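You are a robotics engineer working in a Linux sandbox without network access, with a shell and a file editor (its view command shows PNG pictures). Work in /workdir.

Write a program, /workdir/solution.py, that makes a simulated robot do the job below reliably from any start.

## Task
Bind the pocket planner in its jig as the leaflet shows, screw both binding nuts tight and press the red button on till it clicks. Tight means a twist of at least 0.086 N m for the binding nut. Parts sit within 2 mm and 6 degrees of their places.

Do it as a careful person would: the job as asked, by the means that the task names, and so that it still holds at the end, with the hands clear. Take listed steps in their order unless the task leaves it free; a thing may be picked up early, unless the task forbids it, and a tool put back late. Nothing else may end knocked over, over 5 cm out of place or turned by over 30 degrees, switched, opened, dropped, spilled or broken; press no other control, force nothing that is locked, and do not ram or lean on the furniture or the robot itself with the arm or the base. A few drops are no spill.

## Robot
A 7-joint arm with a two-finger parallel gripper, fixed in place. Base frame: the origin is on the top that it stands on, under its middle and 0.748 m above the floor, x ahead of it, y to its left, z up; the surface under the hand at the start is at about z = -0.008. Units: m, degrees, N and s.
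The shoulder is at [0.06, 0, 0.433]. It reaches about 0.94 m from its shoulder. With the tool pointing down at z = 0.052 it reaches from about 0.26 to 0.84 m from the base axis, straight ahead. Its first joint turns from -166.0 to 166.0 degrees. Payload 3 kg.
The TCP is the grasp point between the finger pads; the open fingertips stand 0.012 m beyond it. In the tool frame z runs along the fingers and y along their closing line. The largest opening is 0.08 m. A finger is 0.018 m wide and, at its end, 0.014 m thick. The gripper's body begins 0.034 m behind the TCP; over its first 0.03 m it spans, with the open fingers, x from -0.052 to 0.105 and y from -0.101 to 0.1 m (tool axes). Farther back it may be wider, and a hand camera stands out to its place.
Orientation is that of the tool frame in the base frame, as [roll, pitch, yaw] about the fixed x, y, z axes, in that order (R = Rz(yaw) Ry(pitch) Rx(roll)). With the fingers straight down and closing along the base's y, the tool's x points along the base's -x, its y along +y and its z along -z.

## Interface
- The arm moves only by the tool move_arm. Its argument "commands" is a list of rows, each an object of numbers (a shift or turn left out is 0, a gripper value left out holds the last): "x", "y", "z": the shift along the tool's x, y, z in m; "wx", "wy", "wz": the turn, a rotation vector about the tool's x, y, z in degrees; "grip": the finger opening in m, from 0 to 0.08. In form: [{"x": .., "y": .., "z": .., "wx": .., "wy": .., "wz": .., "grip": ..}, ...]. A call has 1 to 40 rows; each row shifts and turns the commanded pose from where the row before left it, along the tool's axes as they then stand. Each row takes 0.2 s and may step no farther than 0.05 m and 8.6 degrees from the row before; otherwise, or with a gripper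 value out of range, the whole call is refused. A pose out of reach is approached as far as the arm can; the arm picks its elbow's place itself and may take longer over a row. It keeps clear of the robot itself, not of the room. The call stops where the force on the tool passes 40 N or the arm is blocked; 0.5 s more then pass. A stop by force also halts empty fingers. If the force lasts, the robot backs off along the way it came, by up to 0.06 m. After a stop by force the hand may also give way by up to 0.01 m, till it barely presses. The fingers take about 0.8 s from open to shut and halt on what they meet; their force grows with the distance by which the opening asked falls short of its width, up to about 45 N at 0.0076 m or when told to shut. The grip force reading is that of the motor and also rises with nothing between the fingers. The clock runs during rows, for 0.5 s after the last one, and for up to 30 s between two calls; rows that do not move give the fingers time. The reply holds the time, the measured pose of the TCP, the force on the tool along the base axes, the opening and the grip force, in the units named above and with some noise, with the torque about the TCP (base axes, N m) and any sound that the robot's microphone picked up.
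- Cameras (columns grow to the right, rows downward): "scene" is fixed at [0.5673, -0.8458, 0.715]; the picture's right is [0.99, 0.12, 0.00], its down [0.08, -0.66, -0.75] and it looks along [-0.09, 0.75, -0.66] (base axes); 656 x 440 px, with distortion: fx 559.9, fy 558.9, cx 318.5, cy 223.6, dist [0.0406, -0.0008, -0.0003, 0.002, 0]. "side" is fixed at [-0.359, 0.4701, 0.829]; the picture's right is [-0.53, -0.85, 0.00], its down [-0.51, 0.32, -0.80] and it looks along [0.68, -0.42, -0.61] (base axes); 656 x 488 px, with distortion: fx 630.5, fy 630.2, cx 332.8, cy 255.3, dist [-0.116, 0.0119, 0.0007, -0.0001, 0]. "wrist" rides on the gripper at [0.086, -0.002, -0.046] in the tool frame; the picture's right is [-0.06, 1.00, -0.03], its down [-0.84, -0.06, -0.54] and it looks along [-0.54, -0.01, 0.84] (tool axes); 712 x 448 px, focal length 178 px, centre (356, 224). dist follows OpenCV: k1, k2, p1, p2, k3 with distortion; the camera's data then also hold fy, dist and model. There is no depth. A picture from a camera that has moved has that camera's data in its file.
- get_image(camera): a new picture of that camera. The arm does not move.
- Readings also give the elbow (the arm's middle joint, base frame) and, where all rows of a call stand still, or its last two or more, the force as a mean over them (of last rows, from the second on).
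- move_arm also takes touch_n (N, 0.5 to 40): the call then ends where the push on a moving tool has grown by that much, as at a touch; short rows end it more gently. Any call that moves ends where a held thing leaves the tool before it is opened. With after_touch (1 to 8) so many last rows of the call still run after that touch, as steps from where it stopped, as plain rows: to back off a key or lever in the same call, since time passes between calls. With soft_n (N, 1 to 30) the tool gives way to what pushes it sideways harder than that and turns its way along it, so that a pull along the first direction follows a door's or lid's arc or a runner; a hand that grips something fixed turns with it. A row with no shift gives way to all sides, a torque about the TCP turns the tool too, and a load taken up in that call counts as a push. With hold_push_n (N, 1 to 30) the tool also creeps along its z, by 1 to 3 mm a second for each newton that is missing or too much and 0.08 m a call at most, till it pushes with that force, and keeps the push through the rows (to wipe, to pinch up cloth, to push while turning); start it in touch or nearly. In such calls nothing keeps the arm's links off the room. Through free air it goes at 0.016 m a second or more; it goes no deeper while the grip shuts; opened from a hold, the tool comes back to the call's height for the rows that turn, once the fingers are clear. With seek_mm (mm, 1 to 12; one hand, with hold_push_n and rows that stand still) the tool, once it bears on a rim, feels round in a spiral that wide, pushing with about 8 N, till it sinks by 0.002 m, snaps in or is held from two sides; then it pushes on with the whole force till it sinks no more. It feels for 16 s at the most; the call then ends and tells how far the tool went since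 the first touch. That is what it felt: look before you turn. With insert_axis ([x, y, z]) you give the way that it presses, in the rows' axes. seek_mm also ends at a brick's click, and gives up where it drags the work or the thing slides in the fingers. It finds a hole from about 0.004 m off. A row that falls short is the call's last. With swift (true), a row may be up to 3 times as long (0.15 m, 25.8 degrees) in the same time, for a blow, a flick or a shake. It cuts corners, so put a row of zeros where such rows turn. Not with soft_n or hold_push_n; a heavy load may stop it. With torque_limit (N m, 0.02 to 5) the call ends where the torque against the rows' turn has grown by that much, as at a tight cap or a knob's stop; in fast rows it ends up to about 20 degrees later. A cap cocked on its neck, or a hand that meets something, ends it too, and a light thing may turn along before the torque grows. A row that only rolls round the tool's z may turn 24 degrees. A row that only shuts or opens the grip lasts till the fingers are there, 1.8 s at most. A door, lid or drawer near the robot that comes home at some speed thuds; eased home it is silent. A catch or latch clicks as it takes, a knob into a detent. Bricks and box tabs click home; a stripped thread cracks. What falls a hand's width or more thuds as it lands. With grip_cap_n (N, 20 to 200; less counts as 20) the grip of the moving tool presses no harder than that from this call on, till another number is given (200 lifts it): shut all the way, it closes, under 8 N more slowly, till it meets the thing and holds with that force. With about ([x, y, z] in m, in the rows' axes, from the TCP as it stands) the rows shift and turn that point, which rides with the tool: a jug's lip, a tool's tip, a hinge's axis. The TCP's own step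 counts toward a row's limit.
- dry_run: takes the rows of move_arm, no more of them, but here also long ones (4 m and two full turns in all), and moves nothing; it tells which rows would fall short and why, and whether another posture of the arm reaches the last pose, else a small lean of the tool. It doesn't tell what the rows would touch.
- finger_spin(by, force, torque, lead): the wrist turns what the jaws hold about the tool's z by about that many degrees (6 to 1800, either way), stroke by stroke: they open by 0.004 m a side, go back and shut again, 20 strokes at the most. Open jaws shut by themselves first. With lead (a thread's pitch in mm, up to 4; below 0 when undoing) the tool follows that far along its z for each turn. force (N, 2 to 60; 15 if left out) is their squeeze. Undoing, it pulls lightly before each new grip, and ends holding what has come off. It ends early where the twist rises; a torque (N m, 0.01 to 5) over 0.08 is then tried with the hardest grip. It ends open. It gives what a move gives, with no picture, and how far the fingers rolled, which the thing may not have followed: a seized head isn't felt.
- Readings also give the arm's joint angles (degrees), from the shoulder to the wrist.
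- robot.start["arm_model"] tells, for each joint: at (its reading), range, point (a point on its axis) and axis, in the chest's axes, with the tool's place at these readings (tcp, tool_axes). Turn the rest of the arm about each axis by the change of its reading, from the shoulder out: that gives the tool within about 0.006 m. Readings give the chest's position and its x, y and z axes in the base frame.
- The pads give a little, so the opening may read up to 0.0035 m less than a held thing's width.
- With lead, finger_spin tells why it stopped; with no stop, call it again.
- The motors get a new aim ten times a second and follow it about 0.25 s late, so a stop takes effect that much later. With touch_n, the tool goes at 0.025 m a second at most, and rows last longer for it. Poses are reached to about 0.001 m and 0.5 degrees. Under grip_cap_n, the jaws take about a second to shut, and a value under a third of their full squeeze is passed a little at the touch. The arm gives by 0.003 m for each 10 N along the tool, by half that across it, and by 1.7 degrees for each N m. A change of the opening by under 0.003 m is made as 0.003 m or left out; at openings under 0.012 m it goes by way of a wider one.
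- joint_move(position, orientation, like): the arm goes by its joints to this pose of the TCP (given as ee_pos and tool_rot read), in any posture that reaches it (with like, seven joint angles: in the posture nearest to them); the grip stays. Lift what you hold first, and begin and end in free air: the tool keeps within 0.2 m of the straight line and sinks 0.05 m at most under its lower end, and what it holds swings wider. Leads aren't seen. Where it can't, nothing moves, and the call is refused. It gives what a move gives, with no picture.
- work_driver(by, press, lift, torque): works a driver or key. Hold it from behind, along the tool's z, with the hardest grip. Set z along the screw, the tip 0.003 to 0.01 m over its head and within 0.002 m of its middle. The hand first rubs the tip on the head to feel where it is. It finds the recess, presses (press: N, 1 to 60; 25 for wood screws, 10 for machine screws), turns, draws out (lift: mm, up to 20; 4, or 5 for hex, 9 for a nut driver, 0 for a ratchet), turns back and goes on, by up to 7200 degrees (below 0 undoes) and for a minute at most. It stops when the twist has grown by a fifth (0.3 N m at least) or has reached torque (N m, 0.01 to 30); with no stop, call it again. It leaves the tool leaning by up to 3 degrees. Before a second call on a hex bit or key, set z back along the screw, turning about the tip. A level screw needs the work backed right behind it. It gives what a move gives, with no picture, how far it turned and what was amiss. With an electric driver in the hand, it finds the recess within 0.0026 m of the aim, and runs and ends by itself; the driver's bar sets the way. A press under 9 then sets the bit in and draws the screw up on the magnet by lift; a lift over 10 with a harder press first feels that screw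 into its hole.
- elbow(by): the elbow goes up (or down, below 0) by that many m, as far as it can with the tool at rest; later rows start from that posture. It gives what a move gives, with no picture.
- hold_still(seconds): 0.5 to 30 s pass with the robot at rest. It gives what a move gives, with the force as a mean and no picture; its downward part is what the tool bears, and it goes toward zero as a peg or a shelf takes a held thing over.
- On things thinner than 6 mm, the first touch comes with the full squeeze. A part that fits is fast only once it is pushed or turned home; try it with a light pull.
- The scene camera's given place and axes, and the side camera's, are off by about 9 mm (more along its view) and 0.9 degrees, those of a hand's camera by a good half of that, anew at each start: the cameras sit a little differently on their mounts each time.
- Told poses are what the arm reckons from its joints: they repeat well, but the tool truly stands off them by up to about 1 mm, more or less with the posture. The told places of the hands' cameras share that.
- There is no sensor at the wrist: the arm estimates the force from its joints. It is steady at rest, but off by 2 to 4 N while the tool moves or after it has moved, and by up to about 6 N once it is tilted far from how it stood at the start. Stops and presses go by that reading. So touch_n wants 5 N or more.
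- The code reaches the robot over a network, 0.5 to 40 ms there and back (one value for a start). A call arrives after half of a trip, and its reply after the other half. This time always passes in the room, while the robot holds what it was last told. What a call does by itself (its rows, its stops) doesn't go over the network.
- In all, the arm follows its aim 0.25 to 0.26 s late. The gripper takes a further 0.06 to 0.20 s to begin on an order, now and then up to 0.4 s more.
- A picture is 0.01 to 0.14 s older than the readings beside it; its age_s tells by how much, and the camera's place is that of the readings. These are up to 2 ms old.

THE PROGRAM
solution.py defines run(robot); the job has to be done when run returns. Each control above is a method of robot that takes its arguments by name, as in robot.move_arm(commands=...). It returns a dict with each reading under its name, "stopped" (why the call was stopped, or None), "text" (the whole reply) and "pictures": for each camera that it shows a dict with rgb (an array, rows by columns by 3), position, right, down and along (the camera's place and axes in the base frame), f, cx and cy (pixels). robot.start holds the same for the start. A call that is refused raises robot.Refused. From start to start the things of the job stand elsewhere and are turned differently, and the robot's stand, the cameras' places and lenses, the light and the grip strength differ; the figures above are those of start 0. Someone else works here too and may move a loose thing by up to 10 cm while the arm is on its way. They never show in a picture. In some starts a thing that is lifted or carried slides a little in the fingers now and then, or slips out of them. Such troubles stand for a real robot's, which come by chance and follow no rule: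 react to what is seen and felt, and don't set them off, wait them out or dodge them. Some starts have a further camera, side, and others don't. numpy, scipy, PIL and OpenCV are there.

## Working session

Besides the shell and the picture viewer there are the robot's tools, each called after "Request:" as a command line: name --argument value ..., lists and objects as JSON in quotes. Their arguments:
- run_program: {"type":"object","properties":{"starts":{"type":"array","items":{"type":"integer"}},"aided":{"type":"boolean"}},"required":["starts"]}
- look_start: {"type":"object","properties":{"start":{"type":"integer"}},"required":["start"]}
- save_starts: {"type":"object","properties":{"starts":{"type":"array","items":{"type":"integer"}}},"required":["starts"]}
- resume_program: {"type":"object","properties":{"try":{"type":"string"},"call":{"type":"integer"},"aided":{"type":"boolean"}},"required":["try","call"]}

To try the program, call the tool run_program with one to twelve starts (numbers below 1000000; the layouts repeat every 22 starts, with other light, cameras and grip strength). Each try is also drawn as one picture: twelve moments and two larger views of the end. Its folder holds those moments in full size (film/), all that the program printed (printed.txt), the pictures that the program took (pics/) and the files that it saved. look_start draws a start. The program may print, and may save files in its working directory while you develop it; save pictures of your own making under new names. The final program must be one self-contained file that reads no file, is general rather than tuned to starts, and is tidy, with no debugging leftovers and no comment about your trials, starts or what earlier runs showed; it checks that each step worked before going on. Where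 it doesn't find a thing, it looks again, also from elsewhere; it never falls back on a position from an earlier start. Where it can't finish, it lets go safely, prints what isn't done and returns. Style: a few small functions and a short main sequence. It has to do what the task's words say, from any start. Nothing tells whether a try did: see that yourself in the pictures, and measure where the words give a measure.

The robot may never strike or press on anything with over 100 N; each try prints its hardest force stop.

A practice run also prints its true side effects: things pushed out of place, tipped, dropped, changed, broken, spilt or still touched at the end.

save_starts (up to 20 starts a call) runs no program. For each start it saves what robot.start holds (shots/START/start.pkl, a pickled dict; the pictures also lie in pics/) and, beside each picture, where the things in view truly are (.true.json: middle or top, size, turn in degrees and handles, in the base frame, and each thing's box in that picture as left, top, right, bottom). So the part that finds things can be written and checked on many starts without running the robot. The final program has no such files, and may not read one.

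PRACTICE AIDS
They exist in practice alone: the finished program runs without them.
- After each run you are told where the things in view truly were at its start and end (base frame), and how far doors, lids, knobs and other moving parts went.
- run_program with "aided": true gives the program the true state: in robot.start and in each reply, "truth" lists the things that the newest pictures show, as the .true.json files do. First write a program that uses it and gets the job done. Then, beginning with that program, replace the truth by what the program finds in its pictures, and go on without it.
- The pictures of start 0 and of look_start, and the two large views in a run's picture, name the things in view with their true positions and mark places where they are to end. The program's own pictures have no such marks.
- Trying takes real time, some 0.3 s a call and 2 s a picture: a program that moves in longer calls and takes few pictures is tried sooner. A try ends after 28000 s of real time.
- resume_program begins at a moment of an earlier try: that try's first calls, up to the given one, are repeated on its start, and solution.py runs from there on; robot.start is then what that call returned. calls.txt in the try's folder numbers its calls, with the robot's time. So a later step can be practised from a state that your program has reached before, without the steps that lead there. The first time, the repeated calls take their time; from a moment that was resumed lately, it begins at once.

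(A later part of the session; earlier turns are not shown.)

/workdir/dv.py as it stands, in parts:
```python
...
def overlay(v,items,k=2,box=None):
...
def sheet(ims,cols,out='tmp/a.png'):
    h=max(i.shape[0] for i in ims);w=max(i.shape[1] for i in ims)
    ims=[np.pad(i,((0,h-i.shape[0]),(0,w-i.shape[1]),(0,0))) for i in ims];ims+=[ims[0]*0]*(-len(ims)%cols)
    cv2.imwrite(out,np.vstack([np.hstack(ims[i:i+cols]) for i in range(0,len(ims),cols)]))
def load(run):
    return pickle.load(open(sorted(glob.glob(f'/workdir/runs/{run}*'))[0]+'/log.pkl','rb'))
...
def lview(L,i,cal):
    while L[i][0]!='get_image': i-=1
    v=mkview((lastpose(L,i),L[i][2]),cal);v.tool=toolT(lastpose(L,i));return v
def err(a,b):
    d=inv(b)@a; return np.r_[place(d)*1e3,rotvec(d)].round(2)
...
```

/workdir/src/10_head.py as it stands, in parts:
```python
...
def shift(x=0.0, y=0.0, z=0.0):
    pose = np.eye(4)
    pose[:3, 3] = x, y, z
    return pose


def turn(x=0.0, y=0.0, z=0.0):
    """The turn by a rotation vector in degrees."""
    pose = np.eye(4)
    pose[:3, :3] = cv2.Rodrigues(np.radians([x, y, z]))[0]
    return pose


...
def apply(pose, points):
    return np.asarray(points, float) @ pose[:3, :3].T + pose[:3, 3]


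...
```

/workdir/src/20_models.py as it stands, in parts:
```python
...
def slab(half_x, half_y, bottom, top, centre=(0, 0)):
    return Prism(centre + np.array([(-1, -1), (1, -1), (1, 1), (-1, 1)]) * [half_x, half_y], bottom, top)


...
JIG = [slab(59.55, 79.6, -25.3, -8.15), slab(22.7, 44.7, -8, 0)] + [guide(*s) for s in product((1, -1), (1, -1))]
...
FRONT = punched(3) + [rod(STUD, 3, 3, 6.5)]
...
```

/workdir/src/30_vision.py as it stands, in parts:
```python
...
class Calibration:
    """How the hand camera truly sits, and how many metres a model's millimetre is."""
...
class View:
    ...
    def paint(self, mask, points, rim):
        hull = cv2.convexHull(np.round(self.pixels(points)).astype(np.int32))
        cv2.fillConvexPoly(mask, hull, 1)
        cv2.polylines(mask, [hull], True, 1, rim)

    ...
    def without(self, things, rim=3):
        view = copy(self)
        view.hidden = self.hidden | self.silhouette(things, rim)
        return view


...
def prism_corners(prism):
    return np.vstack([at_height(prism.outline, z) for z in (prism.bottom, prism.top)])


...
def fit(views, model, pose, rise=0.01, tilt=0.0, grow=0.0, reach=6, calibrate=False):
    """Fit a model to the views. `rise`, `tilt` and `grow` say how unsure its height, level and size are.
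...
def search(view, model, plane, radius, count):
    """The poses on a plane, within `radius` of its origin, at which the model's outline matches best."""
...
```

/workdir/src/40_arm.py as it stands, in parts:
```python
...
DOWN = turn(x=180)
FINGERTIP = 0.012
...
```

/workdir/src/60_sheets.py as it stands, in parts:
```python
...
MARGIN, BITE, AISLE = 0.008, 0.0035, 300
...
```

View /workdir/runs/042_start145/film.png

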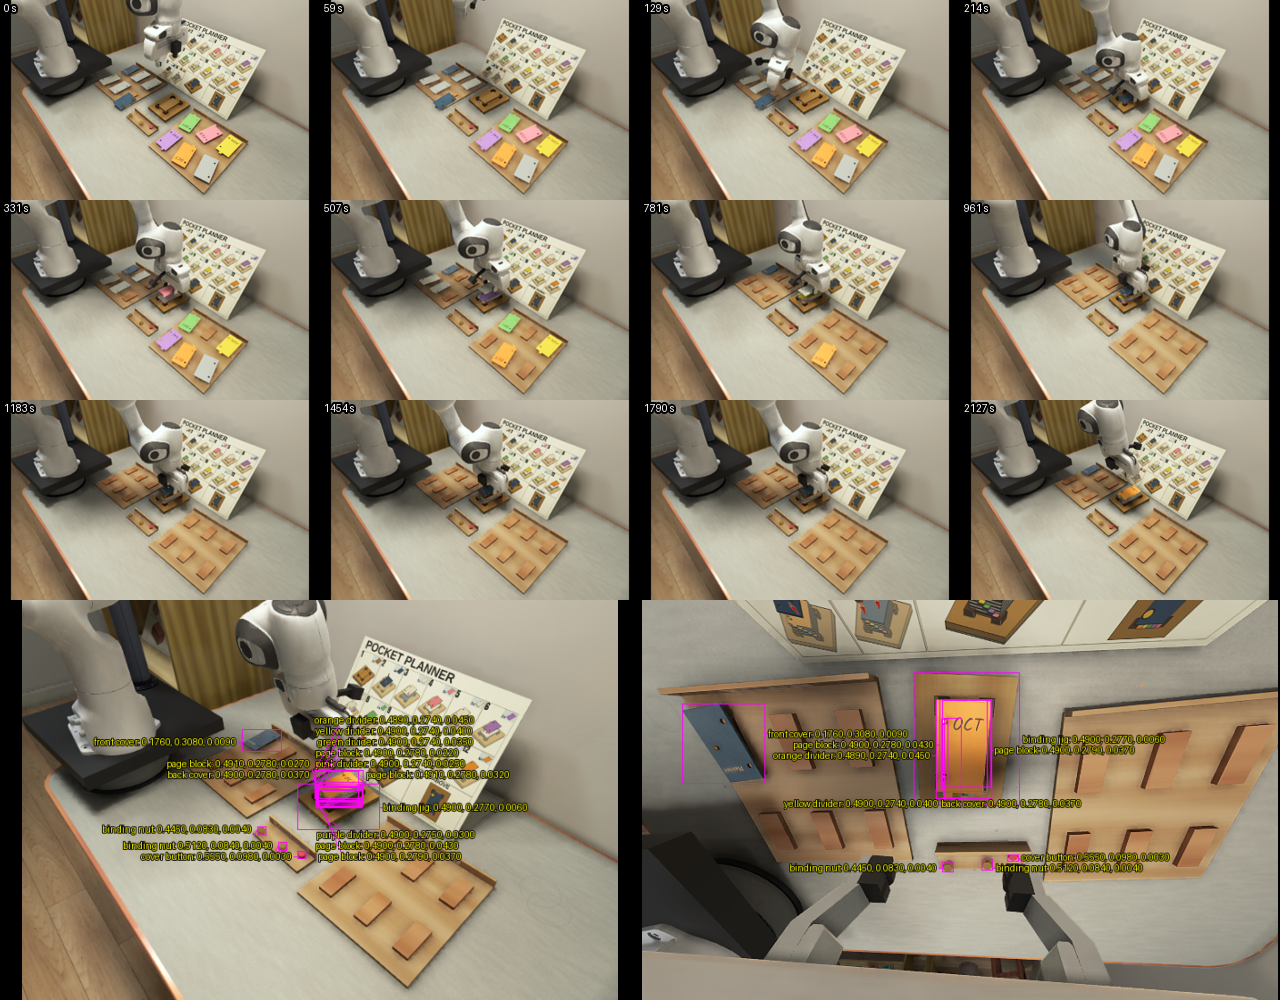

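```bash
cd /workdir && cat src/50_place.py
```

```text
# ---------------------------------------------------------------- the workplace

OVERVIEW_HEIGHT, SWING_HEIGHT = 0.42, 0.18


def backed(hand, rise):
    """The hand drawn up, and outward too if it is by the robot's stand."""
    return raised(within(hand, min(distance(hand) + 0.8 * rise, 0.35), 1), rise)


def aloft(pose):
    """The nearest place at which the hand can turn freely."""
    return raised(within(pose, 0.38, 1), max(SWING_HEIGHT - pose[2, 3], 0))


def patient(method):
    """Make a method begin once more, from higher up, if it meets with trouble."""
    def tried_twice(self, *arguments):
        with suppress(Trouble):
            return method(self, *arguments)
        say('TROUBLE', 'again', method.__name__)
        self.arm.try_move(raised(self.arm.aim, 0.05))
        return method(self, *arguments)

    return tried_twice


class Workplace:
    """Where the jig, the leaflet and the loose sheets are, and safe ways between them."""

    def __init__(self, arm):
        self.arm, self.jig, self.leaflet, self.ground = arm, None, None, None
        self.tints, self.loose, self.trays, self.homes = {}, [], [], []
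        self.seat, self.stack, self.fitted = np.eye(4), 0, []

    @property
    def mm(self):
        return self.arm.calibration.mm

    @property
    def desk(self):
        return self.jig[2, 3] - 28 * self.mm

    def stack_pose(self, height, spot=(0, 0)):
        return self.jig @ self.seat @ shift(*np.r_[spot, height] * self.mm)

    def height_of(self, pose):
        return (pose[2, 3] - self.jig[2, 3]) / self.mm

    def from_above(self, target, back, swing=0.0):
        """A picture from high up, `back` metres nearer to the robot than the target."""
        angle, radius = azimuth(target) + swing, max(distance(target), 0.47) - back
        self.visit(hand_at(polar(angle, radius, OVERVIEW_HEIGHT), angle + 180, 10))
        return self.arm.look()

    def overview(self, swing=0.0):
        return [self.from_above(self.jig, back, swing) for back in (0, 0.12, 0.2)]

    def find_work(self):
        """The middle of the sheets that the cameras show at the start."""
        views = [View(picture, Calibration()) for picture in self.arm.robot.start["pictures"].values()]
        sheets = [found for found, _ in see_sheets(views, shift(0.35, 0, 0.01), 0.7) if found.body > 0.85]
        say('work', len(sheets))
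        return shift(*np.median([place(found.pose) for found in sheets], 0)) if sheets else self.arm.pose

    def find_jig(self, work):
        for back, swing in (0.1, 0), (0.2, 0), (0.1, 12), (0.1, -12):
            view = self.from_above(work, back, swing)
            guesses = search(view, JIG, level_at(work, 0.02), 0.4, 8)
            found = max((fit([view], JIG, guess, rise=0.03, reach=3) for guess in guesses), key=quality, default=None)
            if found and found.body > 0.8 and found.detail > 0.5:
                return found.pose
        raise Trouble("the jig is not to be seen")

    def see_jig(self, view, rise=0.0):
        """Bring the jig's pose up to date from a view; false if the view doesn't show it."""
        def fitted(guess):
            stack = [slab(29, 59, 0, self.stack)] if self.stack else []
            return fit([view.without([(stack, guess)])], JIG, guess, rise=rise, reach=8)

        found = fitted(self.jig)
        if found.body < 0.85:
            guesses = search(view, JIG, self.jig, 0.13, 6)
            found = max([found, *map(fitted, guesses)], key=quality)
        say('    jig', err(found.pose, self.jig)[[0, 1, 2, 5]], found.body, found.detail)
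        if found.body < 0.65:
            return False
        self.jig = facing(found.pose, self.jig)
        return True

    def touch(self, spot, yaw, doubt=0.03, rub=False):
        """Press lightly on a spot with the shut fingers, rubbing it if asked; gives its height."""
        arm, below = self.arm, hand_at(spot + [0, 0, FINGERTIP - doubt], yaw)
        arm.grip(0)
        arm.descend(raised(below, 2 * doubt + 0.03), raised(below, 2 * doubt))
        if rub and not arm.feel(below):
            arm.stir(raised(below, arm.pose[2, 3] - below[2, 3] - 0.001), 0.006)
            arm.try_move(raised(arm.aim, 0.004))
        height = arm.sound(below) or below[2, 3]
        arm.move(raised(arm.aim, 0.06))
        return height - FINGERTIP

    def calibrate(self):
        """Measure the camera's mount and the parts' scale on the jig; gives the views if they agree."""
        arm, yaw = self.arm, azimuth(self.jig) + 180
        self.visit(hand_at(place(self.jig) + [0, 0, 0.22], yaw, 20))
        views = [arm.look()]
        if not self.see_jig(views[0], rise=0.03):
            return None
        eye = place(views[0].pose)
        scale = (eye[2] - self.touch(place(self.jig), yaw, 0.06)) / (eye[2] - self.jig[2, 3])
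        arm.grip(0.08)
        self.jig[:3, 3] = eye + (place(self.jig) - eye) * scale
        arm.calibration.mm *= scale
        for height, spin in (0.13, 0), (0.06, 0), (0.1, -60), (0.1, 40), (0.1, 130):
            arm.move(hand_at(place(self.jig) + [0, 0, height], yaw + spin))
            views.append(arm.look())
            for reach in 16, 5:
                self.jig = levelled(fit(views, JIG, self.jig, rise=0, tilt=0.1, grow=0.05, reach=reach, calibrate=True).pose)
        checks = [fit([view], JIG, self.jig, rise=0, reach=3) for view in views]
        say('cal', self.mm * 1e3, place(self.jig) * 1e3, place(arm.calibration.mount) * 1e3, rotvec(arm.calibration.mount), np.array([(c.body, apart(c.pose, self.jig) * 1e3) for c in checks]).T.ravel())
        return views if all(check.body > 0.65 and apart(check.pose, self.jig) < 0.0015 for check in checks) else None

    @patient
    def survey(self):
        """Find the jig and the leaflet; gives the order of the dividers that the leaflet shows."""
        work = self.find_work()
        for _ in range(4):
            self.arm.calibration = Calibration()
            self.jig = work = self.find_jig(work)
            if close_views := self.calibrate():
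                break
        else:
            raise Trouble("the jig could not be measured")
        views = []
        for swing in 0, 10, -10, 5:
            views += self.overview(swing)
            points = np.vstack([stereo_points(*pair) for pair in zip(views[-3:], views[-2:])])
            points = points[(points[:, 2] > self.desk + 0.05) & (norm(points - place(self.jig), axis=1) < 0.5)]
            self.leaflet = leaning_plane(points, self.desk) if len(points) else None
            say('leaflet', len(points), self.leaflet is not None and (heading(self.leaflet), 90 - slant(self.leaflet), apply(inv(levelled(self.leaflet)), place(self.jig))))
            order = self.leaflet is not None and read_dividers(views, self.leaflet)
            if order and self.take_stock(views):
                self.jig = facing(self.jig, self.leaflet)
                self.find_trays(close_views + views)
                return order
        raise Trouble("the leaflet and the sheets could not be made out")

    def sheets_in(self, views):
        seen = see_sheets(views, level_at(self.jig, self.desk + 0.016), 0.5)
        return [(found, tint) for found, tint in seen if (inv(self.leaflet) @ found.pose)[2, 3] > 0]

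    def take_stock(self, views):
        """Tell the twelve sheets apart and learn how their colours look here; false if some are missing."""
        seen = self.sheets_in(views)
        colours = ["cover"] * 2 + ["page"] * 5 + DIVIDERS
        if len(seen) < len(colours):
            return False
        costs = np.array([[norm(tint - TINTS[colour]) ** 2 - quality(found) - found.body for found, tint in seen]
                          for colour in colours])
        chosen = [(colour, *seen[index]) for colour, index in zip(colours, linear_sum_assignment(costs)[1])]
        say('stock', len(seen), [(c, int(f.body * 100), int(f.detail * 100), round(float(norm(t - TINTS[c])), 2)) for c, f, t in chosen], [(int(f.body * 100), int(f.detail * 100)) for f, t in seen if not any(f is c[1] for c in chosen)])
        if any(found.detail < 0.55 - 0.06 * len(views) for _, found, _ in chosen[2:]):
            return False
        self.loose = sorted(((colour, found.pose) for colour, found, _ in chosen),
                            key=lambda entry: apart(entry[1], self.jig) + (distance(entry[1]) < 0.3))
        self.tints = {colour: np.mean([tint for c, _, tint in chosen if c == colour], 0) for colour in TINTS}
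        return True

    def on_riser(self, pose):
        return slant(pose) < 6 and abs(pose[2, 3] - self.desk - 0.019) < 0.008

    def in_stack(self, pose):
        return self.stack and apart(pose, self.jig) < 0.004 and slant(pose) < 4 and self.height_of(pose) < self.stack

    def things(self):
        """Models and poses of the jig, the planner and the loose parts."""
        planner = [slab(27.75, 53.7, 0, self.stack, (0, -4)), *posts(0)] if self.stack else []
        planner += [rod(spot, 8.3, self.stack, self.stack + 11) for spot in self.fitted]
        sheets = [([slab(27.75, 49.7, 0, 7)], pose) for colour, pose in self.loose if colour in TINTS and self.on_riser(pose)]
        fittings = [([rod((0, 0), 8.5, -6, 6)], shift(*middle(pose))) for colour, pose in self.loose if colour not in TINTS]
        return [(JIG + planner, self.jig)] + sheets + fittings

    def free_risers(self):
        """The tops of the three handiest risers that no sheet lies on."""
        tops = [levelled(pose @ shift(*np.r_[riser, 16] * self.mm)) for _, pose in self.trays[:2] for riser in RISERS]
        tops = [top for top in tops if all(apart(top, pose) > 0.05 for _, pose in self.things())]
        return sorted(tops, key=lambda top: abs(distance(top) - 0.5))[:3]

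    def find_trays(self, views):
        """Lay a tray under the sheets on either side of the jig, and seek the small tray."""
        plane = level_at(self.jig, self.desk) @ turn(z=heading(self.leaflet))
        spots = apply(inv(plane), [place(pose) for _, pose in self.loose])
        sizes = [scaled(size) for size in np.arange(0.85, 1.2, 0.03)]
        big = [[plane @ match(np.array(RISERS) * self.mm, half) @ size for size in sizes[4:8]]
               for half in np.split(spots[spots[:, 0].argsort()], 2)]
        small = [facing(guess, plane) for size in sizes for guess in search(views[-2], SMALL_TRAY, plane @ size, 0.25, 3)]
        for model, guesses in zip((TRAY, TRAY, SMALL_TRAY), (*big, small)):
            views = [view.without(self.things() + self.trays) for view in views]
            found = max((fit(views, model, guess, rise=0, grow=0.02, reach=4) for guess in guesses), key=quality)
            say('    tray', err(found.pose, guesses[0])[[0, 1, 5]], found.pose[2, 2], found.body, found.detail)
            self.trays.append((model, found.pose))

    def move_tray(self, index, change):
        """Note that a tray has moved, and what lies on it."""
        model, before = self.trays[index]
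        self.trays[index] = model, change @ before
        self.loose = [(colour, change @ pose if model is TRAY and apart(pose, before) < 0.14 else pose)
                      for colour, pose in self.loose]

    def tray_holds(self, index):
        """Poses and openings with which the tool has room to pinch a tray by a free riser or by its wall."""
        (model, pose), sheets = self.trays[index], [inv(pose) for colour, pose in self.loose if colour in TINTS]
        if model is TRAY:
            opening, yaw, spots = 0.044, 90, [(x, y + along, 10) for along in (0, 24, -24) for x, y in RISERS]
        else:
            opening, yaw, spots = 0.015, 0, [(x, 22, 20) for x in (0, 30, -30, 58, -58)]
        hands = [hand_at(spot + [0, 0, FINGERTIP], heading(pose) + yaw) for spot in apply(pose, np.multiply(spots, self.mm))]
        for hand in sorted(both_ways(hands), key=strain):
            beside = all((abs(apply(sheet @ hand, fingers(opening)[:, :6])[..., :2]) > (0.03, 0.052)).any(2).all() for sheet in sheets)
            if beside and self.has_room(hand, opening):
                yield hand, opening

    def note_homes(self):
        self.homes = self.homes or [levelled(pose) for _, pose in self.trays]

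    def slide_tray(self, index, way):
        """Slide a tray to a place given in millimetres from its home; false if it is there or can't be held."""
        self.note_homes()
        arm, pose, goal = self.arm, levelled(self.trays[index][1]), self.homes[index] @ shift(*np.multiply(way, self.mm))
        for hand, opening in self.tray_holds(index) if apart(pose, goal) > 0.015 else ():
            end = goal @ inv(pose) @ hand
            if handy(end) and self.clear(end) and arm.reaches(*self.approach(hand), end):
                self.visit(backed(hand, 0.05))
                arm.grip(opening)
                arm.descend(raised(hand, 0.015), hand)
                arm.grip(0, 45)
                start = levelled(arm.pose)
                arm.try_move(end, step=0.003, twist=1, rest=2, touch_n=15)
                self.move_tray(index, level_at(arm.pose, start[2, 3]) @ turn(z=heading(arm.pose)) @ inv(start))
                say('  drag tray', index, way, err(goal, pose)[[0, 1, 5]], arm.reply["opening"], arm.reply["ft_force"], err(hand, pose)[:2])
                arm.grip(opening)
                arm.move(raised(arm.aim, 0.015), backed(arm.aim, 0.05))
                self.map_ground()
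                return True
        return False

    def tidy(self):
        """Slide the trays back to where they stood."""
        for index, _ in product(range(len(self.homes)), range(2)):
            with suppress(Trouble):
                self.slide_tray(index, (0, 0))
        self.homes = []

    def see_ground(self, views):
        """Bring the trays and sheets near the hand up to date, and map the ground."""
        bare = [view.without(self.things()) for view in views]
        for index, (model, pose) in enumerate(self.trays):
            if apart(pose, self.arm.pose) < 0.27:
                guesses = [pose] + [facing(guess, pose) for guess in search(bare[0], model, pose, 0.11, 3)]
                found = max((fit(bare, model, guess, rise=0, reach=10) for guess in guesses), key=quality)
                say('    tray', index, err(found.pose, pose)[[0, 1, 5]], found.whole, fit(bare, model, pose, rise=0, reach=1.5).whole)
                if found.whole > max(fit(bare, model, pose, rise=0, reach=1.5).whole + 0.04, 0.5):
                    self.move_tray(index, found.pose @ inv(pose))
        for index, (colour, pose) in enumerate(self.loose):
            if colour in TINTS and apart(pose, self.arm.pose) < 0.18:
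                found = fit(views, DIVIDER if colour in DIVIDERS else PAGE, pose, tilt=3, reach=10)
                self.loose[index] = colour, found.pose if found.body > 0.7 and self.on_riser(found.pose) else pose
        self.map_ground()

    def map_ground(self):
        foot = [slab(220, 20, 0, 25, (0, 20))], levelled(self.leaflet)
        self.ground = Ground(self.desk, [foot, *self.trays, *self.things()], self.mm)

    def colours_of(self, tint):
        """The colours that a tint may stand for; an overexposed one tells less."""
        gaps = {colour: norm((0.65 * known + 0.35 * np.array(TINTS[colour]) - tint) * [1, 0.6, 1])
                for colour, known in self.tints.items()}
        return [colour for colour in gaps if gaps[colour] < min(gaps.values()) + (0.45 if tint[2] > -0.015 else 0.15)]

    def clear(self, hand):
        """Whether the hand's body keeps off the leaflet."""
        corners = apply(inv(self.leaflet) @ hand, BODY)
        return not ((corners[:, 2] < 0.008) & (abs(corners[:, 0]) < 0.27)).any()

    def route(self, start, goal):
        """The way to carry a part: up, across at the least safe height, and down. The hand makes wide turns upright."""
        ends = [raised(pose, 0.012 * (pose[2, 3] < self.desk + 0.08)) for pose in (start, goal)]
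        turns = start[:3, 0] @ goal[:3, 0] < 0.6
        for height in self.desk + np.array([0.095, 0.13, 0.17, 0.22]) + 0.08 * turns * norm(goal[:2, 2]):
            way = [backed(pose, max(height - pose[2, 3], 0)) for pose in ends]
            way[1:1] = [within(hand_at(place(pose), heading(pose)) if turns else pose, 0.37, 0.72) for pose in way]
            if all(self.clear(pose) for pose in self.arm.path(way) if pose[2, 3] > height - 0.001):
                break
        return [ends[0], *way, ends[1], goal]

    def carry(self, goal):
        if not self.arm.twisted:
            self.arm.descend(*self.route(self.arm.aim, goal), legs=2)
        if self.arm.twisted:
            self.visit(goal)

    def approach(self, goal):
        return [aloft(self.arm.aim), aloft(goal), backed(goal, max(0.1 - goal[2, 3], 0)), goal]

    def has_room(self, hand, opening, rim=0.0):
        """Whether the hand keeps off everything, but for what its fingertips may just touch."""
        return handy(hand) and self.clear(hand) and self.ground.gaps(hand, underside(opening, rim)).min() > -0.0045

    def can_reach(self, hand):
        return self.arm.reaches(*self.approach(hand))

    def can_carry(self, hand, goal):
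        return self.arm.reaches(*self.approach(hand), *self.route(hand, goal))

    def visit(self, goal):
        """Take the empty hand to the goal, over everything on the desk."""
        start, (up, over, *down) = self.arm.aim, self.approach(goal)
        nearby = start[2, 3] > 0.075 and apart(start, goal) < 0.1 and norm(rotvec(inv(start) @ goal)) < 30
        if not nearby or self.arm.twisted:
            self.arm.try_move(backed(start, max(0.1 - start[2, 3], 0)), up, rest=1)
            self.arm.swing(over)
        self.arm.descend(*down)

    def strokes(self, face, drag):
        """The first and last poses of the tool with which its fingertips have room for a drag on a face."""
        spot, opening = apply(face, np.r_[drag.press, 0] * self.mm), SWIVEL_OPENING * bool(drag.spin)
        pull = shift(*levelled(face)[:2, :2] @ (drag.pull + DRAG_LAG * unit(drag.pull)) * self.mm)
        stances = product((0, -10, 15, -20, 30), (0, 180) if drag.spin else range(-90, 270, 30))
        hands = [hand_at(spot, heading(face) + yaw, lean) @ shift(0.009 * np.sign(lean), 0, -FINGERTIP) for lean, yaw in stances]
        for hand in sorted(hands, key=strain):
            if self.has_room(hand, opening) and self.has_room(raised(pull @ spun(hand, drag.spin), 0.012), opening):
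                yield hand, pull @ spun(hand, drag.spin)

    def drag(self, face, drag):
        """Press the fingertips on a sheet's face and draw it along."""
        arm = self.arm
        for hand, end in self.strokes(face, drag):
            if arm.reaches(*self.approach(raised(hand, -0.006)), raised(end, -0.006)):
                say('    stroke', 180 - slant(hand), heading(hand) - heading(face))
                self.visit(backed(hand, 0.05))
                arm.grip(SWIVEL_OPENING * bool(drag.spin))
                if arm.try_move(raised(hand, 0.008 + slant(face) / 2500), step=0.005, rest=2, touch_n=9):
                    arm.feel(raised(hand, -0.04), 5 + slant(face) / 8)
                    arm.try_move(end @ inv(hand) @ arm.aim, step=0.0015, twist=2, rest=2, hold_push_n=5)
                arm.aim = arm.pose
                arm.try_move(raised(arm.aim, 0.02), backed(arm.aim, 0.05), rest=2)
                arm.aim = arm.pose
                return

    def view_of(self, target, yaw=None, height=0.1):
        """A picture from close above the target, with the camera toward `yaw` or else toward the robot."""
        lean = np.interp(distance(target), (0.25, 0.35, 0.7, 0.8), (25, 12, 12, -10)) if yaw is None else 12
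        hand = hand_at(place(target), azimuth(target) + 180 if yaw is None else yaw) @ shift(-0.045)
        hand = raised(within(hand, 0.32 if yaw is None else 0.38, 0.72), height) @ turn(y=lean)
        while not self.clear(hand):
            hand = shift(*0.01 * self.leaflet[:3, 2]) @ hand
        self.visit(hand)
        return self.arm.look()

    def two_views(self, spot):
        """Pictures from either side of a spot."""
        across = shift(*place(within(spot, 0.22, 0.8))) @ turn(z=azimuth(spot))
        height = self.desk + (0.15 if apart(spot, self.jig) < 0.1 else 0.1) - spot[2, 3]
        return [self.view_of(across @ shift(y=y), height=height) for y in (-0.04, 0.04)]
```

```bash
cd /workdir && sed -n 1,215p src/30_vision.py; cat dv.py | head -80
```

```text
# ---------------------------------------------------------------- seeing

class Calibration:
    """How the hand camera truly sits, and how many metres a model's millimetre is."""

    def __init__(self):
        self.mount, self.mm = np.eye(4), 0.001


class View:
    """A picture and its camera; `blocks` are corner sets of what hides the scene in it."""

    def __init__(self, picture, calibration, blocks=()):
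        self.rgb, self.focal, self.calibration = picture["rgb"], picture["f"], calibration
        self.centre = np.array([picture["cx"], picture["cy"]]) - 0.5
        self.told = shift(*picture["position"])
        axes = np.c_[picture["right"], picture["down"], picture["along"]]
        self.told[:3, :3] = Rotation.from_matrix(axes).as_matrix()
        self.light = cv2.GaussianBlur((self.rgb.astype(np.float32) / 255) ** 2.2, (0, 0), 0.6)
        self.hidden = np.pad(np.zeros_like(self.rgb[3:-3, 3:-3, 0]), 3, constant_values=1)
        for corners in blocks:
            self.paint(self.hidden, corners, 5)

    @property
    def pose(self):
        return self.told @ self.calibration.mount

    def pixels(self, points):
        local = apply(inv(self.pose), points)
        return local[..., :2] / np.maximum(local[..., 2:], 0.005) * self.focal + self.centre

    def rays(self, pixels):
        return unit(at_height((pixels - self.centre) / self.focal, 1)) @ self.pose[:3, :3].T

    def paint(self, mask, points, rim):
        hull = cv2.convexHull(np.round(self.pixels(points)).astype(np.int32))
        cv2.fillConvexPoly(mask, hull, 1)
        cv2.polylines(mask, [hull], True, 1, rim)

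    def silhouette(self, things, rim):
        """A mask of some things, each a model and its pose."""
        mask = np.zeros_like(self.hidden)
        for model, pose in things:
            for prism in model:
                self.paint(mask, apply(pose, prism_corners(prism) * self.calibration.mm), rim)
        return mask

    def without(self, things, rim=3):
        view = copy(self)
        view.hidden = self.hidden | self.silhouette(things, rim)
        return view


def sample(image, pixels, how=cv2.INTER_CUBIC):
    grid = pixels.astype(np.float32).reshape(len(pixels), -1, 2)
    values = cv2.remap(image, grid, None, how, borderMode=cv2.BORDER_REPLICATE)
    return values.reshape(pixels.shape[:-1] + image.shape[2:])


def prism_edges(view, prism, frame):
    """Rows of point, direction and doubt (pixels) along the edges that face the camera."""
    eye = apply(inv(frame), place(view.pose))
    corners, height = prism.outline, prism.top - prism.bottom
    sides = np.roll(corners, -1, 0) - corners
    faces = ((eye[:2] - corners) * sides[:, ::-1]) @ [1, -1] > 0
    counts = np.maximum(norm(sides, axis=1) // 2.5, 1).astype(int)
    side = np.repeat(np.arange(len(sides)), counts)
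    spots = corners[side] + sides[side] * np.concatenate([(np.arange(n) + 0.5) / n for n in counts])[:, None]
    top, bottom = at_height(spots, prism.top), at_height(spots, prism.bottom)
    along = at_height(unit(sides[side]), 0)
    wall = abs(unit(np.cross(top - eye, along))[:, 2]) * height * view.focal / norm(top - eye, axis=1)
    wall *= faces[side]
    if not prism.solid:
        exits = spots + (eye[:2] - spots) * height / eye[2] - corners.mean(0)
        wall *= norm(exits, axis=1) < norm(spots - corners.mean(0), axis=1)
    wide, sharp = wall > 3, np.zeros(len(wall))
    rows = [np.c_[top, along, sharp][wide | (wall == 0) & (faces[side] | (eye[2] > prism.top))], np.c_[bottom, along, sharp][wide],
            np.c_[(top + bottom) / 2, along, wall / 2][~wide & (wall > 0)]]
    for i in np.nonzero(faces != np.roll(faces, 1))[0] if wall.max() > 6 and prism.solid else ():
        rows += [[[*corners[i], z, 0, 0, 1, 0]] for z in np.arange(prism.bottom + 2, prism.top - 1, 2)]
    return np.vstack(rows)


def model_edges(view, model, pose):
    """The unhidden edge points of a model: places, directions, doubts and prism numbers."""
    if (inv(pose) @ view.pose)[2, 3] < 0:
        pose = pose @ turn(x=180)
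        model = [prism._replace(bottom=-prism.top, top=-prism.bottom) for prism in reversed(model)]
    frame = pose @ scaled(view.calibration.mm)
    hidden, rows = view.hidden.copy(), []
    for number, prism in reversed(list(enumerate(model))):
        edges = prism_edges(view, prism, frame)
        if len(edges):
            edges = edges[sample(hidden, view.pixels(apply(frame, edges[:, :3])), cv2.INTER_NEAREST) == 0]
        rows.append(at_height(edges, number))
        if prism.solid:
            view.paint(hidden, apply(frame, prism_corners(prism)), 3)
    rows = np.vstack(rows)
    return apply(frame, rows[:, :3]), rows[:, 3:6] @ pose[:3, :3].T, rows[:, 6], rows[:, 7]


def prism_corners(prism):
    return np.vstack([at_height(prism.outline, z) for z in (prism.bottom, prism.top)])


def find_edges(view, points, directions, reach):
    """Seek each edge across its direction: unit normals, offsets (NaN for none) and contrasts."""
    pixels = view.pixels(points)
    along = unit(view.pixels(points + 1e-4 * directions) - pixels)
    across, steps = along[:, ::-1] * [-1, 1], np.arange(-reach - 1, reach + 1.1, 0.5)
    line = pixels[:, None] + across[:, None] * steps[:, None]
    before, middle, after = (sample(view.light, line + k * along[:, None]) for k in (-1, 0, 1))
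    profile = np.maximum(before + middle + after, 0) / 3
    slope = profile[:, 2:] - profile[:, :-2]
    rise, level = norm(slope, axis=2), profile[:, 2:-2].mean(2) + 0.004
    left, peak, right = rise[:, :-2], rise[:, 1:-1], rise[:, 2:]
    strength = peak / level ** 0.55
    good = (peak >= left) & (peak > right) & (strength > 0.03) & (peak > norm(after - before, axis=2)[:, 2:-2])
    merit = good * np.sqrt(strength) * np.exp(-0.5 * (steps[2:-2] / reach) ** 2)
    best = np.arange(len(points)), merit.argmax(1)
    offsets = steps[2:-2] + 0.25 * (left - right) / np.minimum(left - 2 * peak + right, -1e-9)
    contrast = np.tanh(2 * slope[:, 1:-1].mean(2) / level)
    return across, np.where(good[best], offsets[best], np.nan), contrast[best]


def edge_equations(view, model, pose, reach):
    """Rows of: slopes by pose (6), camera mount (6), scale and glare; offset, doubt, prism."""
    points, directions, doubts, numbers = model_edges(view, model, pose)
    if not len(points):
        return np.zeros((0, 17))
    across, offsets, contrast = find_edges(view, points, directions, reach)
    local, arms = apply(inv(view.pose), points), points - place(pose)
    pull = np.c_[across, -(across * local[:, :2]).sum(1) / local[:, 2]] * view.focal / local[:, 2:]
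    world = pull @ view.pose[:3, :3].T
    return np.c_[world, np.radians(np.cross(arms, world)), -pull, np.radians(np.cross(pull, local)),
                 (arms * world).sum(1), -contrast, offsets + 0.1 * contrast, doubts, numbers]


Fit = namedtuple("Fit", "pose body detail whole")


def fit(views, model, pose, rise=0.01, tilt=0.0, grow=0.0, reach=6, calibrate=False):
    """Fit a model to the views. `rise`, `tilt` and `grow` say how unsure its height, level and size are.

    The result tells which share of the edges was found: of its body, of its details and of the whole.
    """
    calibration = views[0].calibration
    freedom = np.r_[0.02, 0.02, rise, tilt, tilt, 20, np.repeat([0.005, 1], 3) * calibrate, grow, 0.1]
    total = np.zeros(14)
    for span in np.round(2 * np.geomspace(reach, 1.5, 6)) / 2:
        rows = np.vstack([edge_equations(view, model, pose, span) for view in views])
        found = rows[np.isfinite(rows[:, 14])]
        slopes, offsets, step = found[:, :14] * freedom, found[:, 14], np.zeros(14)
        for spread in np.geomspace(span, span / 5, 5):
            weighted = slopes.T / (spread ** 2 + found[:, 15] ** 2 + (offsets - slopes @ step) ** 2) / 4
            step = np.linalg.solve(weighted @ slopes + np.eye(14), weighted @ offsets - total)
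        total[:13] += step[:13]
        step = step * freedom
        pose = shift(*place(pose) + step[:3]) @ turn(*step[3:6]) @ shift(*-place(pose)) @ pose
        if calibrate:
            calibration.mount = calibration.mount @ shift(*step[6:9]) @ turn(*step[9:12])
            calibration.mm *= 1 + step[12]
        else:
            pose = pose @ scaled(1 + step[12])
    hits = abs(rows[:, 14] - rows[:, 13] * step[13]) < 0.65 + rows[:, 15] + 0.0002 * norm(rows[:, :3], axis=1)
    body = rows[:, 16] == 0
    return Fit(pose, *(hits[some].sum() / max(some.sum(), 20) for some in (body, ~body, body | ~body)))


def edge_field(view, plane, steps):
    """The edges on a grid in a plane, as complex numbers with doubled angles."""
    points = apply(plane, np.stack([*np.meshgrid(steps, steps), np.zeros((len(steps),) * 2)], -1))
    pixels = view.pixels(points)
    shade = cv2.GaussianBlur(np.log(sample(view.light, pixels, cv2.INTER_LINEAR) + 0.01), (0, 0), 1)
    slope = cv2.Sobel(shade, -1, 1, 0) + 1j * cv2.Sobel(shade, -1, 0, 1)
    slope = (slope - 0.6 * slope.mean(2, keepdims=True)) ** 2
    return slope.sum(2) / (abs(slope).sum(2) + 0.05) * (sample(view.hidden, pixels, cv2.INTER_NEAREST) == 0)


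def search(view, model, plane, radius, count):
    """The poses on a plane, within `radius` of its origin, at which the model's outline matches best."""
    mm, body = view.calibration.mm, model[0]
    size = norm(body.outline, axis=1).max()
    half = int(np.clip(size / 1.6, 10, 50))
    pitch = size * mm / half
    steps = np.arange(-radius - size * mm, radius + size * mm, pitch)
    field = edge_field(view, plane @ shift(z=body.top * mm), steps)
    field = np.dstack([field.real, field.imag]).astype(np.float32)
    outline = body.outline @ [1, 1j] * mm / pitch
    sides = np.roll(outline, -1) - outline
    spots = outline + sides * np.linspace(0.05, 0.95, 24)[:, None]
    yaws, scores = np.arange(0, 180 if len(outline) == 4 else 1, 3), []
    for spin in np.exp(1j * np.radians(yaws)):
        kernel, cells = np.zeros((2 * half + 1,) * 2, complex), np.round(spots * spin) + half * (1 + 1j)
        np.add.at(kernel, (cells.imag.astype(int), cells.real.astype(int)), -(sides * spin / abs(sides)) ** 2)
        kernel = np.dstack([kernel.real, kernel.imag]).astype(np.float32) / spots.size
        scores.append(cv2.matchTemplate(field, kernel, cv2.TM_CCORR))
    best, which = np.max(scores, 0), np.argmax(scores, 0)
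    peaks = np.argwhere((best == cv2.dilate(best, np.ones((7, 7)))) & (best > 0.25))
    peaks = sorted(map(tuple, peaks), key=lambda peak: -best[peak])[:count]
    return [plane @ shift(steps[j + half], steps[i + half]) @ turn(z=yaws[which[i, j]]) for i, j in peaks]


def quality(found):
    return found.body + found.detail


def tints_at(view, points):
    """The tint at each point, NaN where it is hidden."""
    pixels = view.pixels(points)
    shade = np.log(sample(view.light, pixels, cv2.INTER_LINEAR) + 0.01)
    tints = np.stack([shade[..., 0] - shade[..., 1], shade[..., 2] - shade[..., 1], shade.max(-1) / 4], -1)
    return np.where(sample(view.hidden, pixels, cv2.INTER_NEAREST)[..., None], np.nan, tints)


"""offline helpers: loads src/*.py into this namespace"""
import glob,pickle,time,sys,json,os
for _f in sorted(glob.glob('/workdir/src/[0-8]*.py')): exec(compile(open(_f).read(),_f,'exec'))
say=print
np.set_printoptions(suppress=True,linewidth=200,precision=3)
def toolT(r):
    T=shift(*r['ee_pos']);T[:3,:3]=Rotation.from_euler('xyz',r['tool_rot'],degrees=True).as_matrix();return T
def hblocks(T,w):
    B=[[(x,s*(w/2+y),z) for x in(-.0095,.0095) for y,z in((0,.012),(.014,.012),(0,-.04),(.028,-.04))] for s in(1,-1)]
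    B.append(list(product((-.03,.02),(-.1,.1),(-.033,-.04))))
    return [apply(T,b) for b in B]
def mkview(l,cal): return View(l[1]['pictures']['wrist'],cal,hblocks(toolT(l[0]),l[0]['opening']))
def overlay(v,items,k=2,box=None):
    im=cv2.resize(v.rgb[...,::-1],None,fx=k,fy=k,interpolation=cv2.INTER_CUBIC);U=[]
    for model,pose in items:
        P,Dn,db,nu=model_edges(v,model,pose)
        if not len(P): continue
        _,off,_=find_edges(v,P,Dn,1.5)
        for u,o,d in zip(v.pixels(P),off,db):
            U.append(u);cv2.circle(im,tuple(np.round(((u+.5)*k-.5)*16).astype(int)),12,(0,255,0) if abs(o)<.9+d else (255,0,255),-1,cv2.LINE_AA,4)
    if box:
        c=(np.min(U,0)+np.max(U,0))/2*k if U else np.array(im.shape[1::-1])/2
        im=cv2.getRectSubPix(im,box,tuple(np.round(c)+.5))
    return im
def sheet(ims,cols,out='tmp/a.png'):
    h=max(i.shape[0] for i in ims);w=max(i.shape[1] for i in ims)
    ims=[np.pad(i,((0,h-i.shape[0]),(0,w-i.shape[1]),(0,0))) for i in ims];ims+=[ims[0]*0]*(-len(ims)%cols)
    cv2.imwrite(out,np.vstack([np.hstack(ims[i:i+cols]) for i in range(0,len(ims),cols)]))
def load(run):
    return pickle.load(open(sorted(glob.glob(f'/workdir/runs/{run}*'))[0]+'/log.pkl','rb'))
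def lastpose(L,i):
    while 'ee_pos' not in L[i][2] or L[i][0]=='dry_run': i-=1
    return L[i][2]
def lview(L,i,cal):
    while L[i][0]!='get_image': i-=1
    v=mkview((lastpose(L,i),L[i][2]),cal);v.tool=toolT(lastpose(L,i));return v
def err(a,b):
    d=inv(b)@a; return np.r_[place(d)*1e3,rotvec(d)].round(2)
def state(run):
    st=eval([l for l in open(sorted(glob.glob(f'/workdir/runs/{run}*'))[0]+'/log.txt') if 'STATE' in l][0].split('STATE ')[1])
    c=Calibration();c.mount=np.array(st[3]);c.mm=st[4];return c,np.array(st[0])
def crop(v,p,k=5,w=56):
    u=v.pixels(np.array(p));im=cv2.resize(v.rgb[...,::-1],None,fx=k,fy=k,interpolation=cv2.INTER_CUBIC)
    return cv2.getRectSubPix(im,(w*k,w*k),tuple(np.round(u*k)+.5))
def calwork(run):
    st=eval([l for l in open(f'/workdir/runs/{run}/log.txt') if '] CAL' in l][0].split('CAL ')[1])
    class A: calibration=Calibration()
    w=Workplace(A);w.jig,w.leaflet,w.seat,A.calibration.mount=map(np.array,st[:4]);A.calibration.mm=st[4];return w
def logidx(run,key): return [int(l[1:l.index(']')]) for l in open(f'/workdir/runs/{run}/log.txt') if l[0]=='[' and key in l]
def dwork(d):
    class A: calibration=Calibration()
    A.calibration.mm,A.calibration.mount=d['mm'],d['mount'];w=Workplace(A);w.jig=d['jig'];return w
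def leaf(w,views):
    points = np.vstack([stereo_points(*pair) for pair in zip(views, views[1:])])
    points = points[(points[:, 2] > w.desk + 0.05) & (norm(points - place(w.jig), axis=1) < 0.5)]
    w.leaflet=leaning_plane(points, w.desk);return w.leaflet
def surveyed(run,L=None):
    """Workplace as after take_stock (jig pose re-fitted from the calibration views), and the 9 views"""
    L=L or load(run);run=os.path.basename(sorted(glob.glob(f'/workdir/runs/{run}*'))[0])
    st=eval([l for l in open(f'runs/{run}/log.txt') if '] st ' in l][0].split('] st ')[1])
    c=Calibration();c.mount=np.array(st[3]);c.mm=st[4]
    class A: calibration=c
    w=Workplace(A);w.jig,w.leaflet=np.array(st[0]),np.array(st[1])
    i=logidx(run,'stock')[0];V=[lview(L,k,c) for k in [k for k in range(i) if L[k][0]=='get_image'][-9:]]
    w.see_jig(V[1]);w.take_stock(V[-3:]);return w,V
def quiet(): globals()['say']=lambda *a:0
def dsurvey(d):
    w=dwork(d);V=[mkview(l,w.arm.calibration) for l in d['cal']+d['over']];leaf(w,V[6:9])
    w.jig=facing(max((fit(V[:2],JIG,g,rise=0) for g in search(V[0],JIG,w.jig,.02,3)),key=quality).pose,w.leaflet)
    assert w.take_stock(V[6:]);return w,V
def calof(run):
    import re
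    l=[l for l in open(f'/workdir/runs/{run}/log.txt') if '] cal ' in l][-1];g=[np.array(x.split(),float) for x in re.findall(r'\[([^\]]*)\]',l)[1:4]]
    c=Calibration();c.mm=float(l.split()[2])/1e3;c.mount=shift(*g[1]/1e3)@turn(*g[2]);return c
def calls(L,a,b):
    for i in range(a,b):
        n,k,o=L[i]
        if 'ee_pos' in o and n!='dry_run': print(i,n[:5],len(k.get('commands',[])),*[str(o.get(x)).replace(' ','') for x in ('ee_pos','tool_rot','ft_force','wrist_torque','opening')],np.round(o['joint angles']).astype(int),(o.get('stopped') or '')[:60])
```

```bash
cd /workdir && export PYTHONPATH=$PYTHONPATH:.:tmp && cat > tmp/j1.py <<'E'
from dv import *
run='042_start145';L=load(run)
st=eval([l for l in open(f'runs/{run}/log.txt') if '] st ' in l][-1].split('] st ')[1].split(' @')[0])
c=Calibration();c.mount=np.array(st[3]);c.mm=st[4];jig=np.array(st[0]);stack=st[5]
print(stack)
ims=[]
for i in (592,598,561):
    v=lview(L,i,c)
    held=v.tool@shift(z=FINGERTIP-BITE+0.003)@DOWN@turn(z=90)
    f=fit([v],FRONT,held,tilt=5); print(f.body)
    for prism in slab(28, 59, 0, 3), *FRONT:
        v.paint(v.hidden, apply(f.pose, prism_corners(prism) * c.mm), 5)
    def fitted(g): return fit([v.without([([slab(29,59,0,stack)],g)])],JIG,g,rise=0,reach=8)
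    F=[fitted(g) for g in [jig]+search(v,JIG,jig,.13,6)]
    for f in F: print(i,err(f.pose,jig),f.body,f.detail,f.whole)
    ims.append(overlay(v.without([([slab(29,59,0,stack)],jig)]),[(JIG,F[0].pose)],k=2,box=(640,560)))
sheet(ims,2)
E
python3 tmp/j1.py
```

```text
30.5
0.9572649572649573
592 [-0.15  1.48  0.    0.    0.    0.04] 0.8503937007874016 0.25 0.8560606060606061
592 [-0.18 -0.1   0.    0.    0.    0.09] 0.8515625 0.0 0.8320610687022901
592 [-128.47   14.14    0.      0.      0.     93.3 ] 0.36312849162011174 0.21739130434782608 0.3333333333333333
592 [-14.04 -17.74   0.     0.     0.    90.24] 0.6020408163265306 0.2 0.4755244755244755
592 [-29.46  -2.32   0.     0.     0.     5.46] 0.7132352941176471 0.0 0.7132352941176471
592 [ 39.72 -19.     0.     0.     0.    88.61] 0.6666666666666666 0.17073170731707318 0.5214285714285715
592 [ 18.86 -19.48   0.     0.     0.    90.04] 0.746031746031746 0.3488372093023256 0.6449704142011834
0.9487179487179487
598 [0.08 0.38 0.   0.   0.   0.28] 0.9642857142857143 0.7924528301886793 0.917098445595855
598 [0.06 0.39 0.   0.   0.   0.28] 0.9710144927536232 1.0 0.9754601226993865
598 [-34.47   1.19   0.     0.     0.     3.19] 0.5061728395061729 0.2653061224489796 0.4153846153846154
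598 [   0.06  -13.34    0.     -0.     -0.   -179.69] 0.7753623188405797 0.35 0.6797752808988764
598 [23.    1.9   0.    0.    0.    2.21] 0.2976190476190476 0.25 0.3021978021978022
598 [18.01 26.83  0.    0.    0.   90.54] 0.675 0.0 0.574468085106383
598 [59.95 22.29  0.    0.    0.   90.32] 0.5789473684210527 0.3 0.5724137931034483
0.8189655172413793
561 [0.17 0.83 0.   0.   0.   0.2 ] 0.9212598425196851 0.5 0.927007299270073
561 [0.1  0.93 0.   0.   0.   0.13] 0.8267716535433071 0.3 0.8345864661654135
561 [-131.37   14.81    0.      0.      0.     92.28] 0.28365384615384615 0.18181818181818182 0.2697095435684647
561 [ -5.28 -20.31   0.     0.     0.    94.17] 0.6105263157894737 0.14705882352941177 0.4883720930232558
561 [-28.28  -3.2    0.     0.     0.     6.67] 0.5294117647058824 0.0 0.5294117647058824
561 [-12.92 -18.74   0.     0.     0.    88.82] 0.6041666666666666 0.11764705882352941 0.47692307692307695
561 [-132.64  -24.05    0.      0.      0.     89.88] 0.4066666666666667 0.17777777777777778 0.35384615384615387
```

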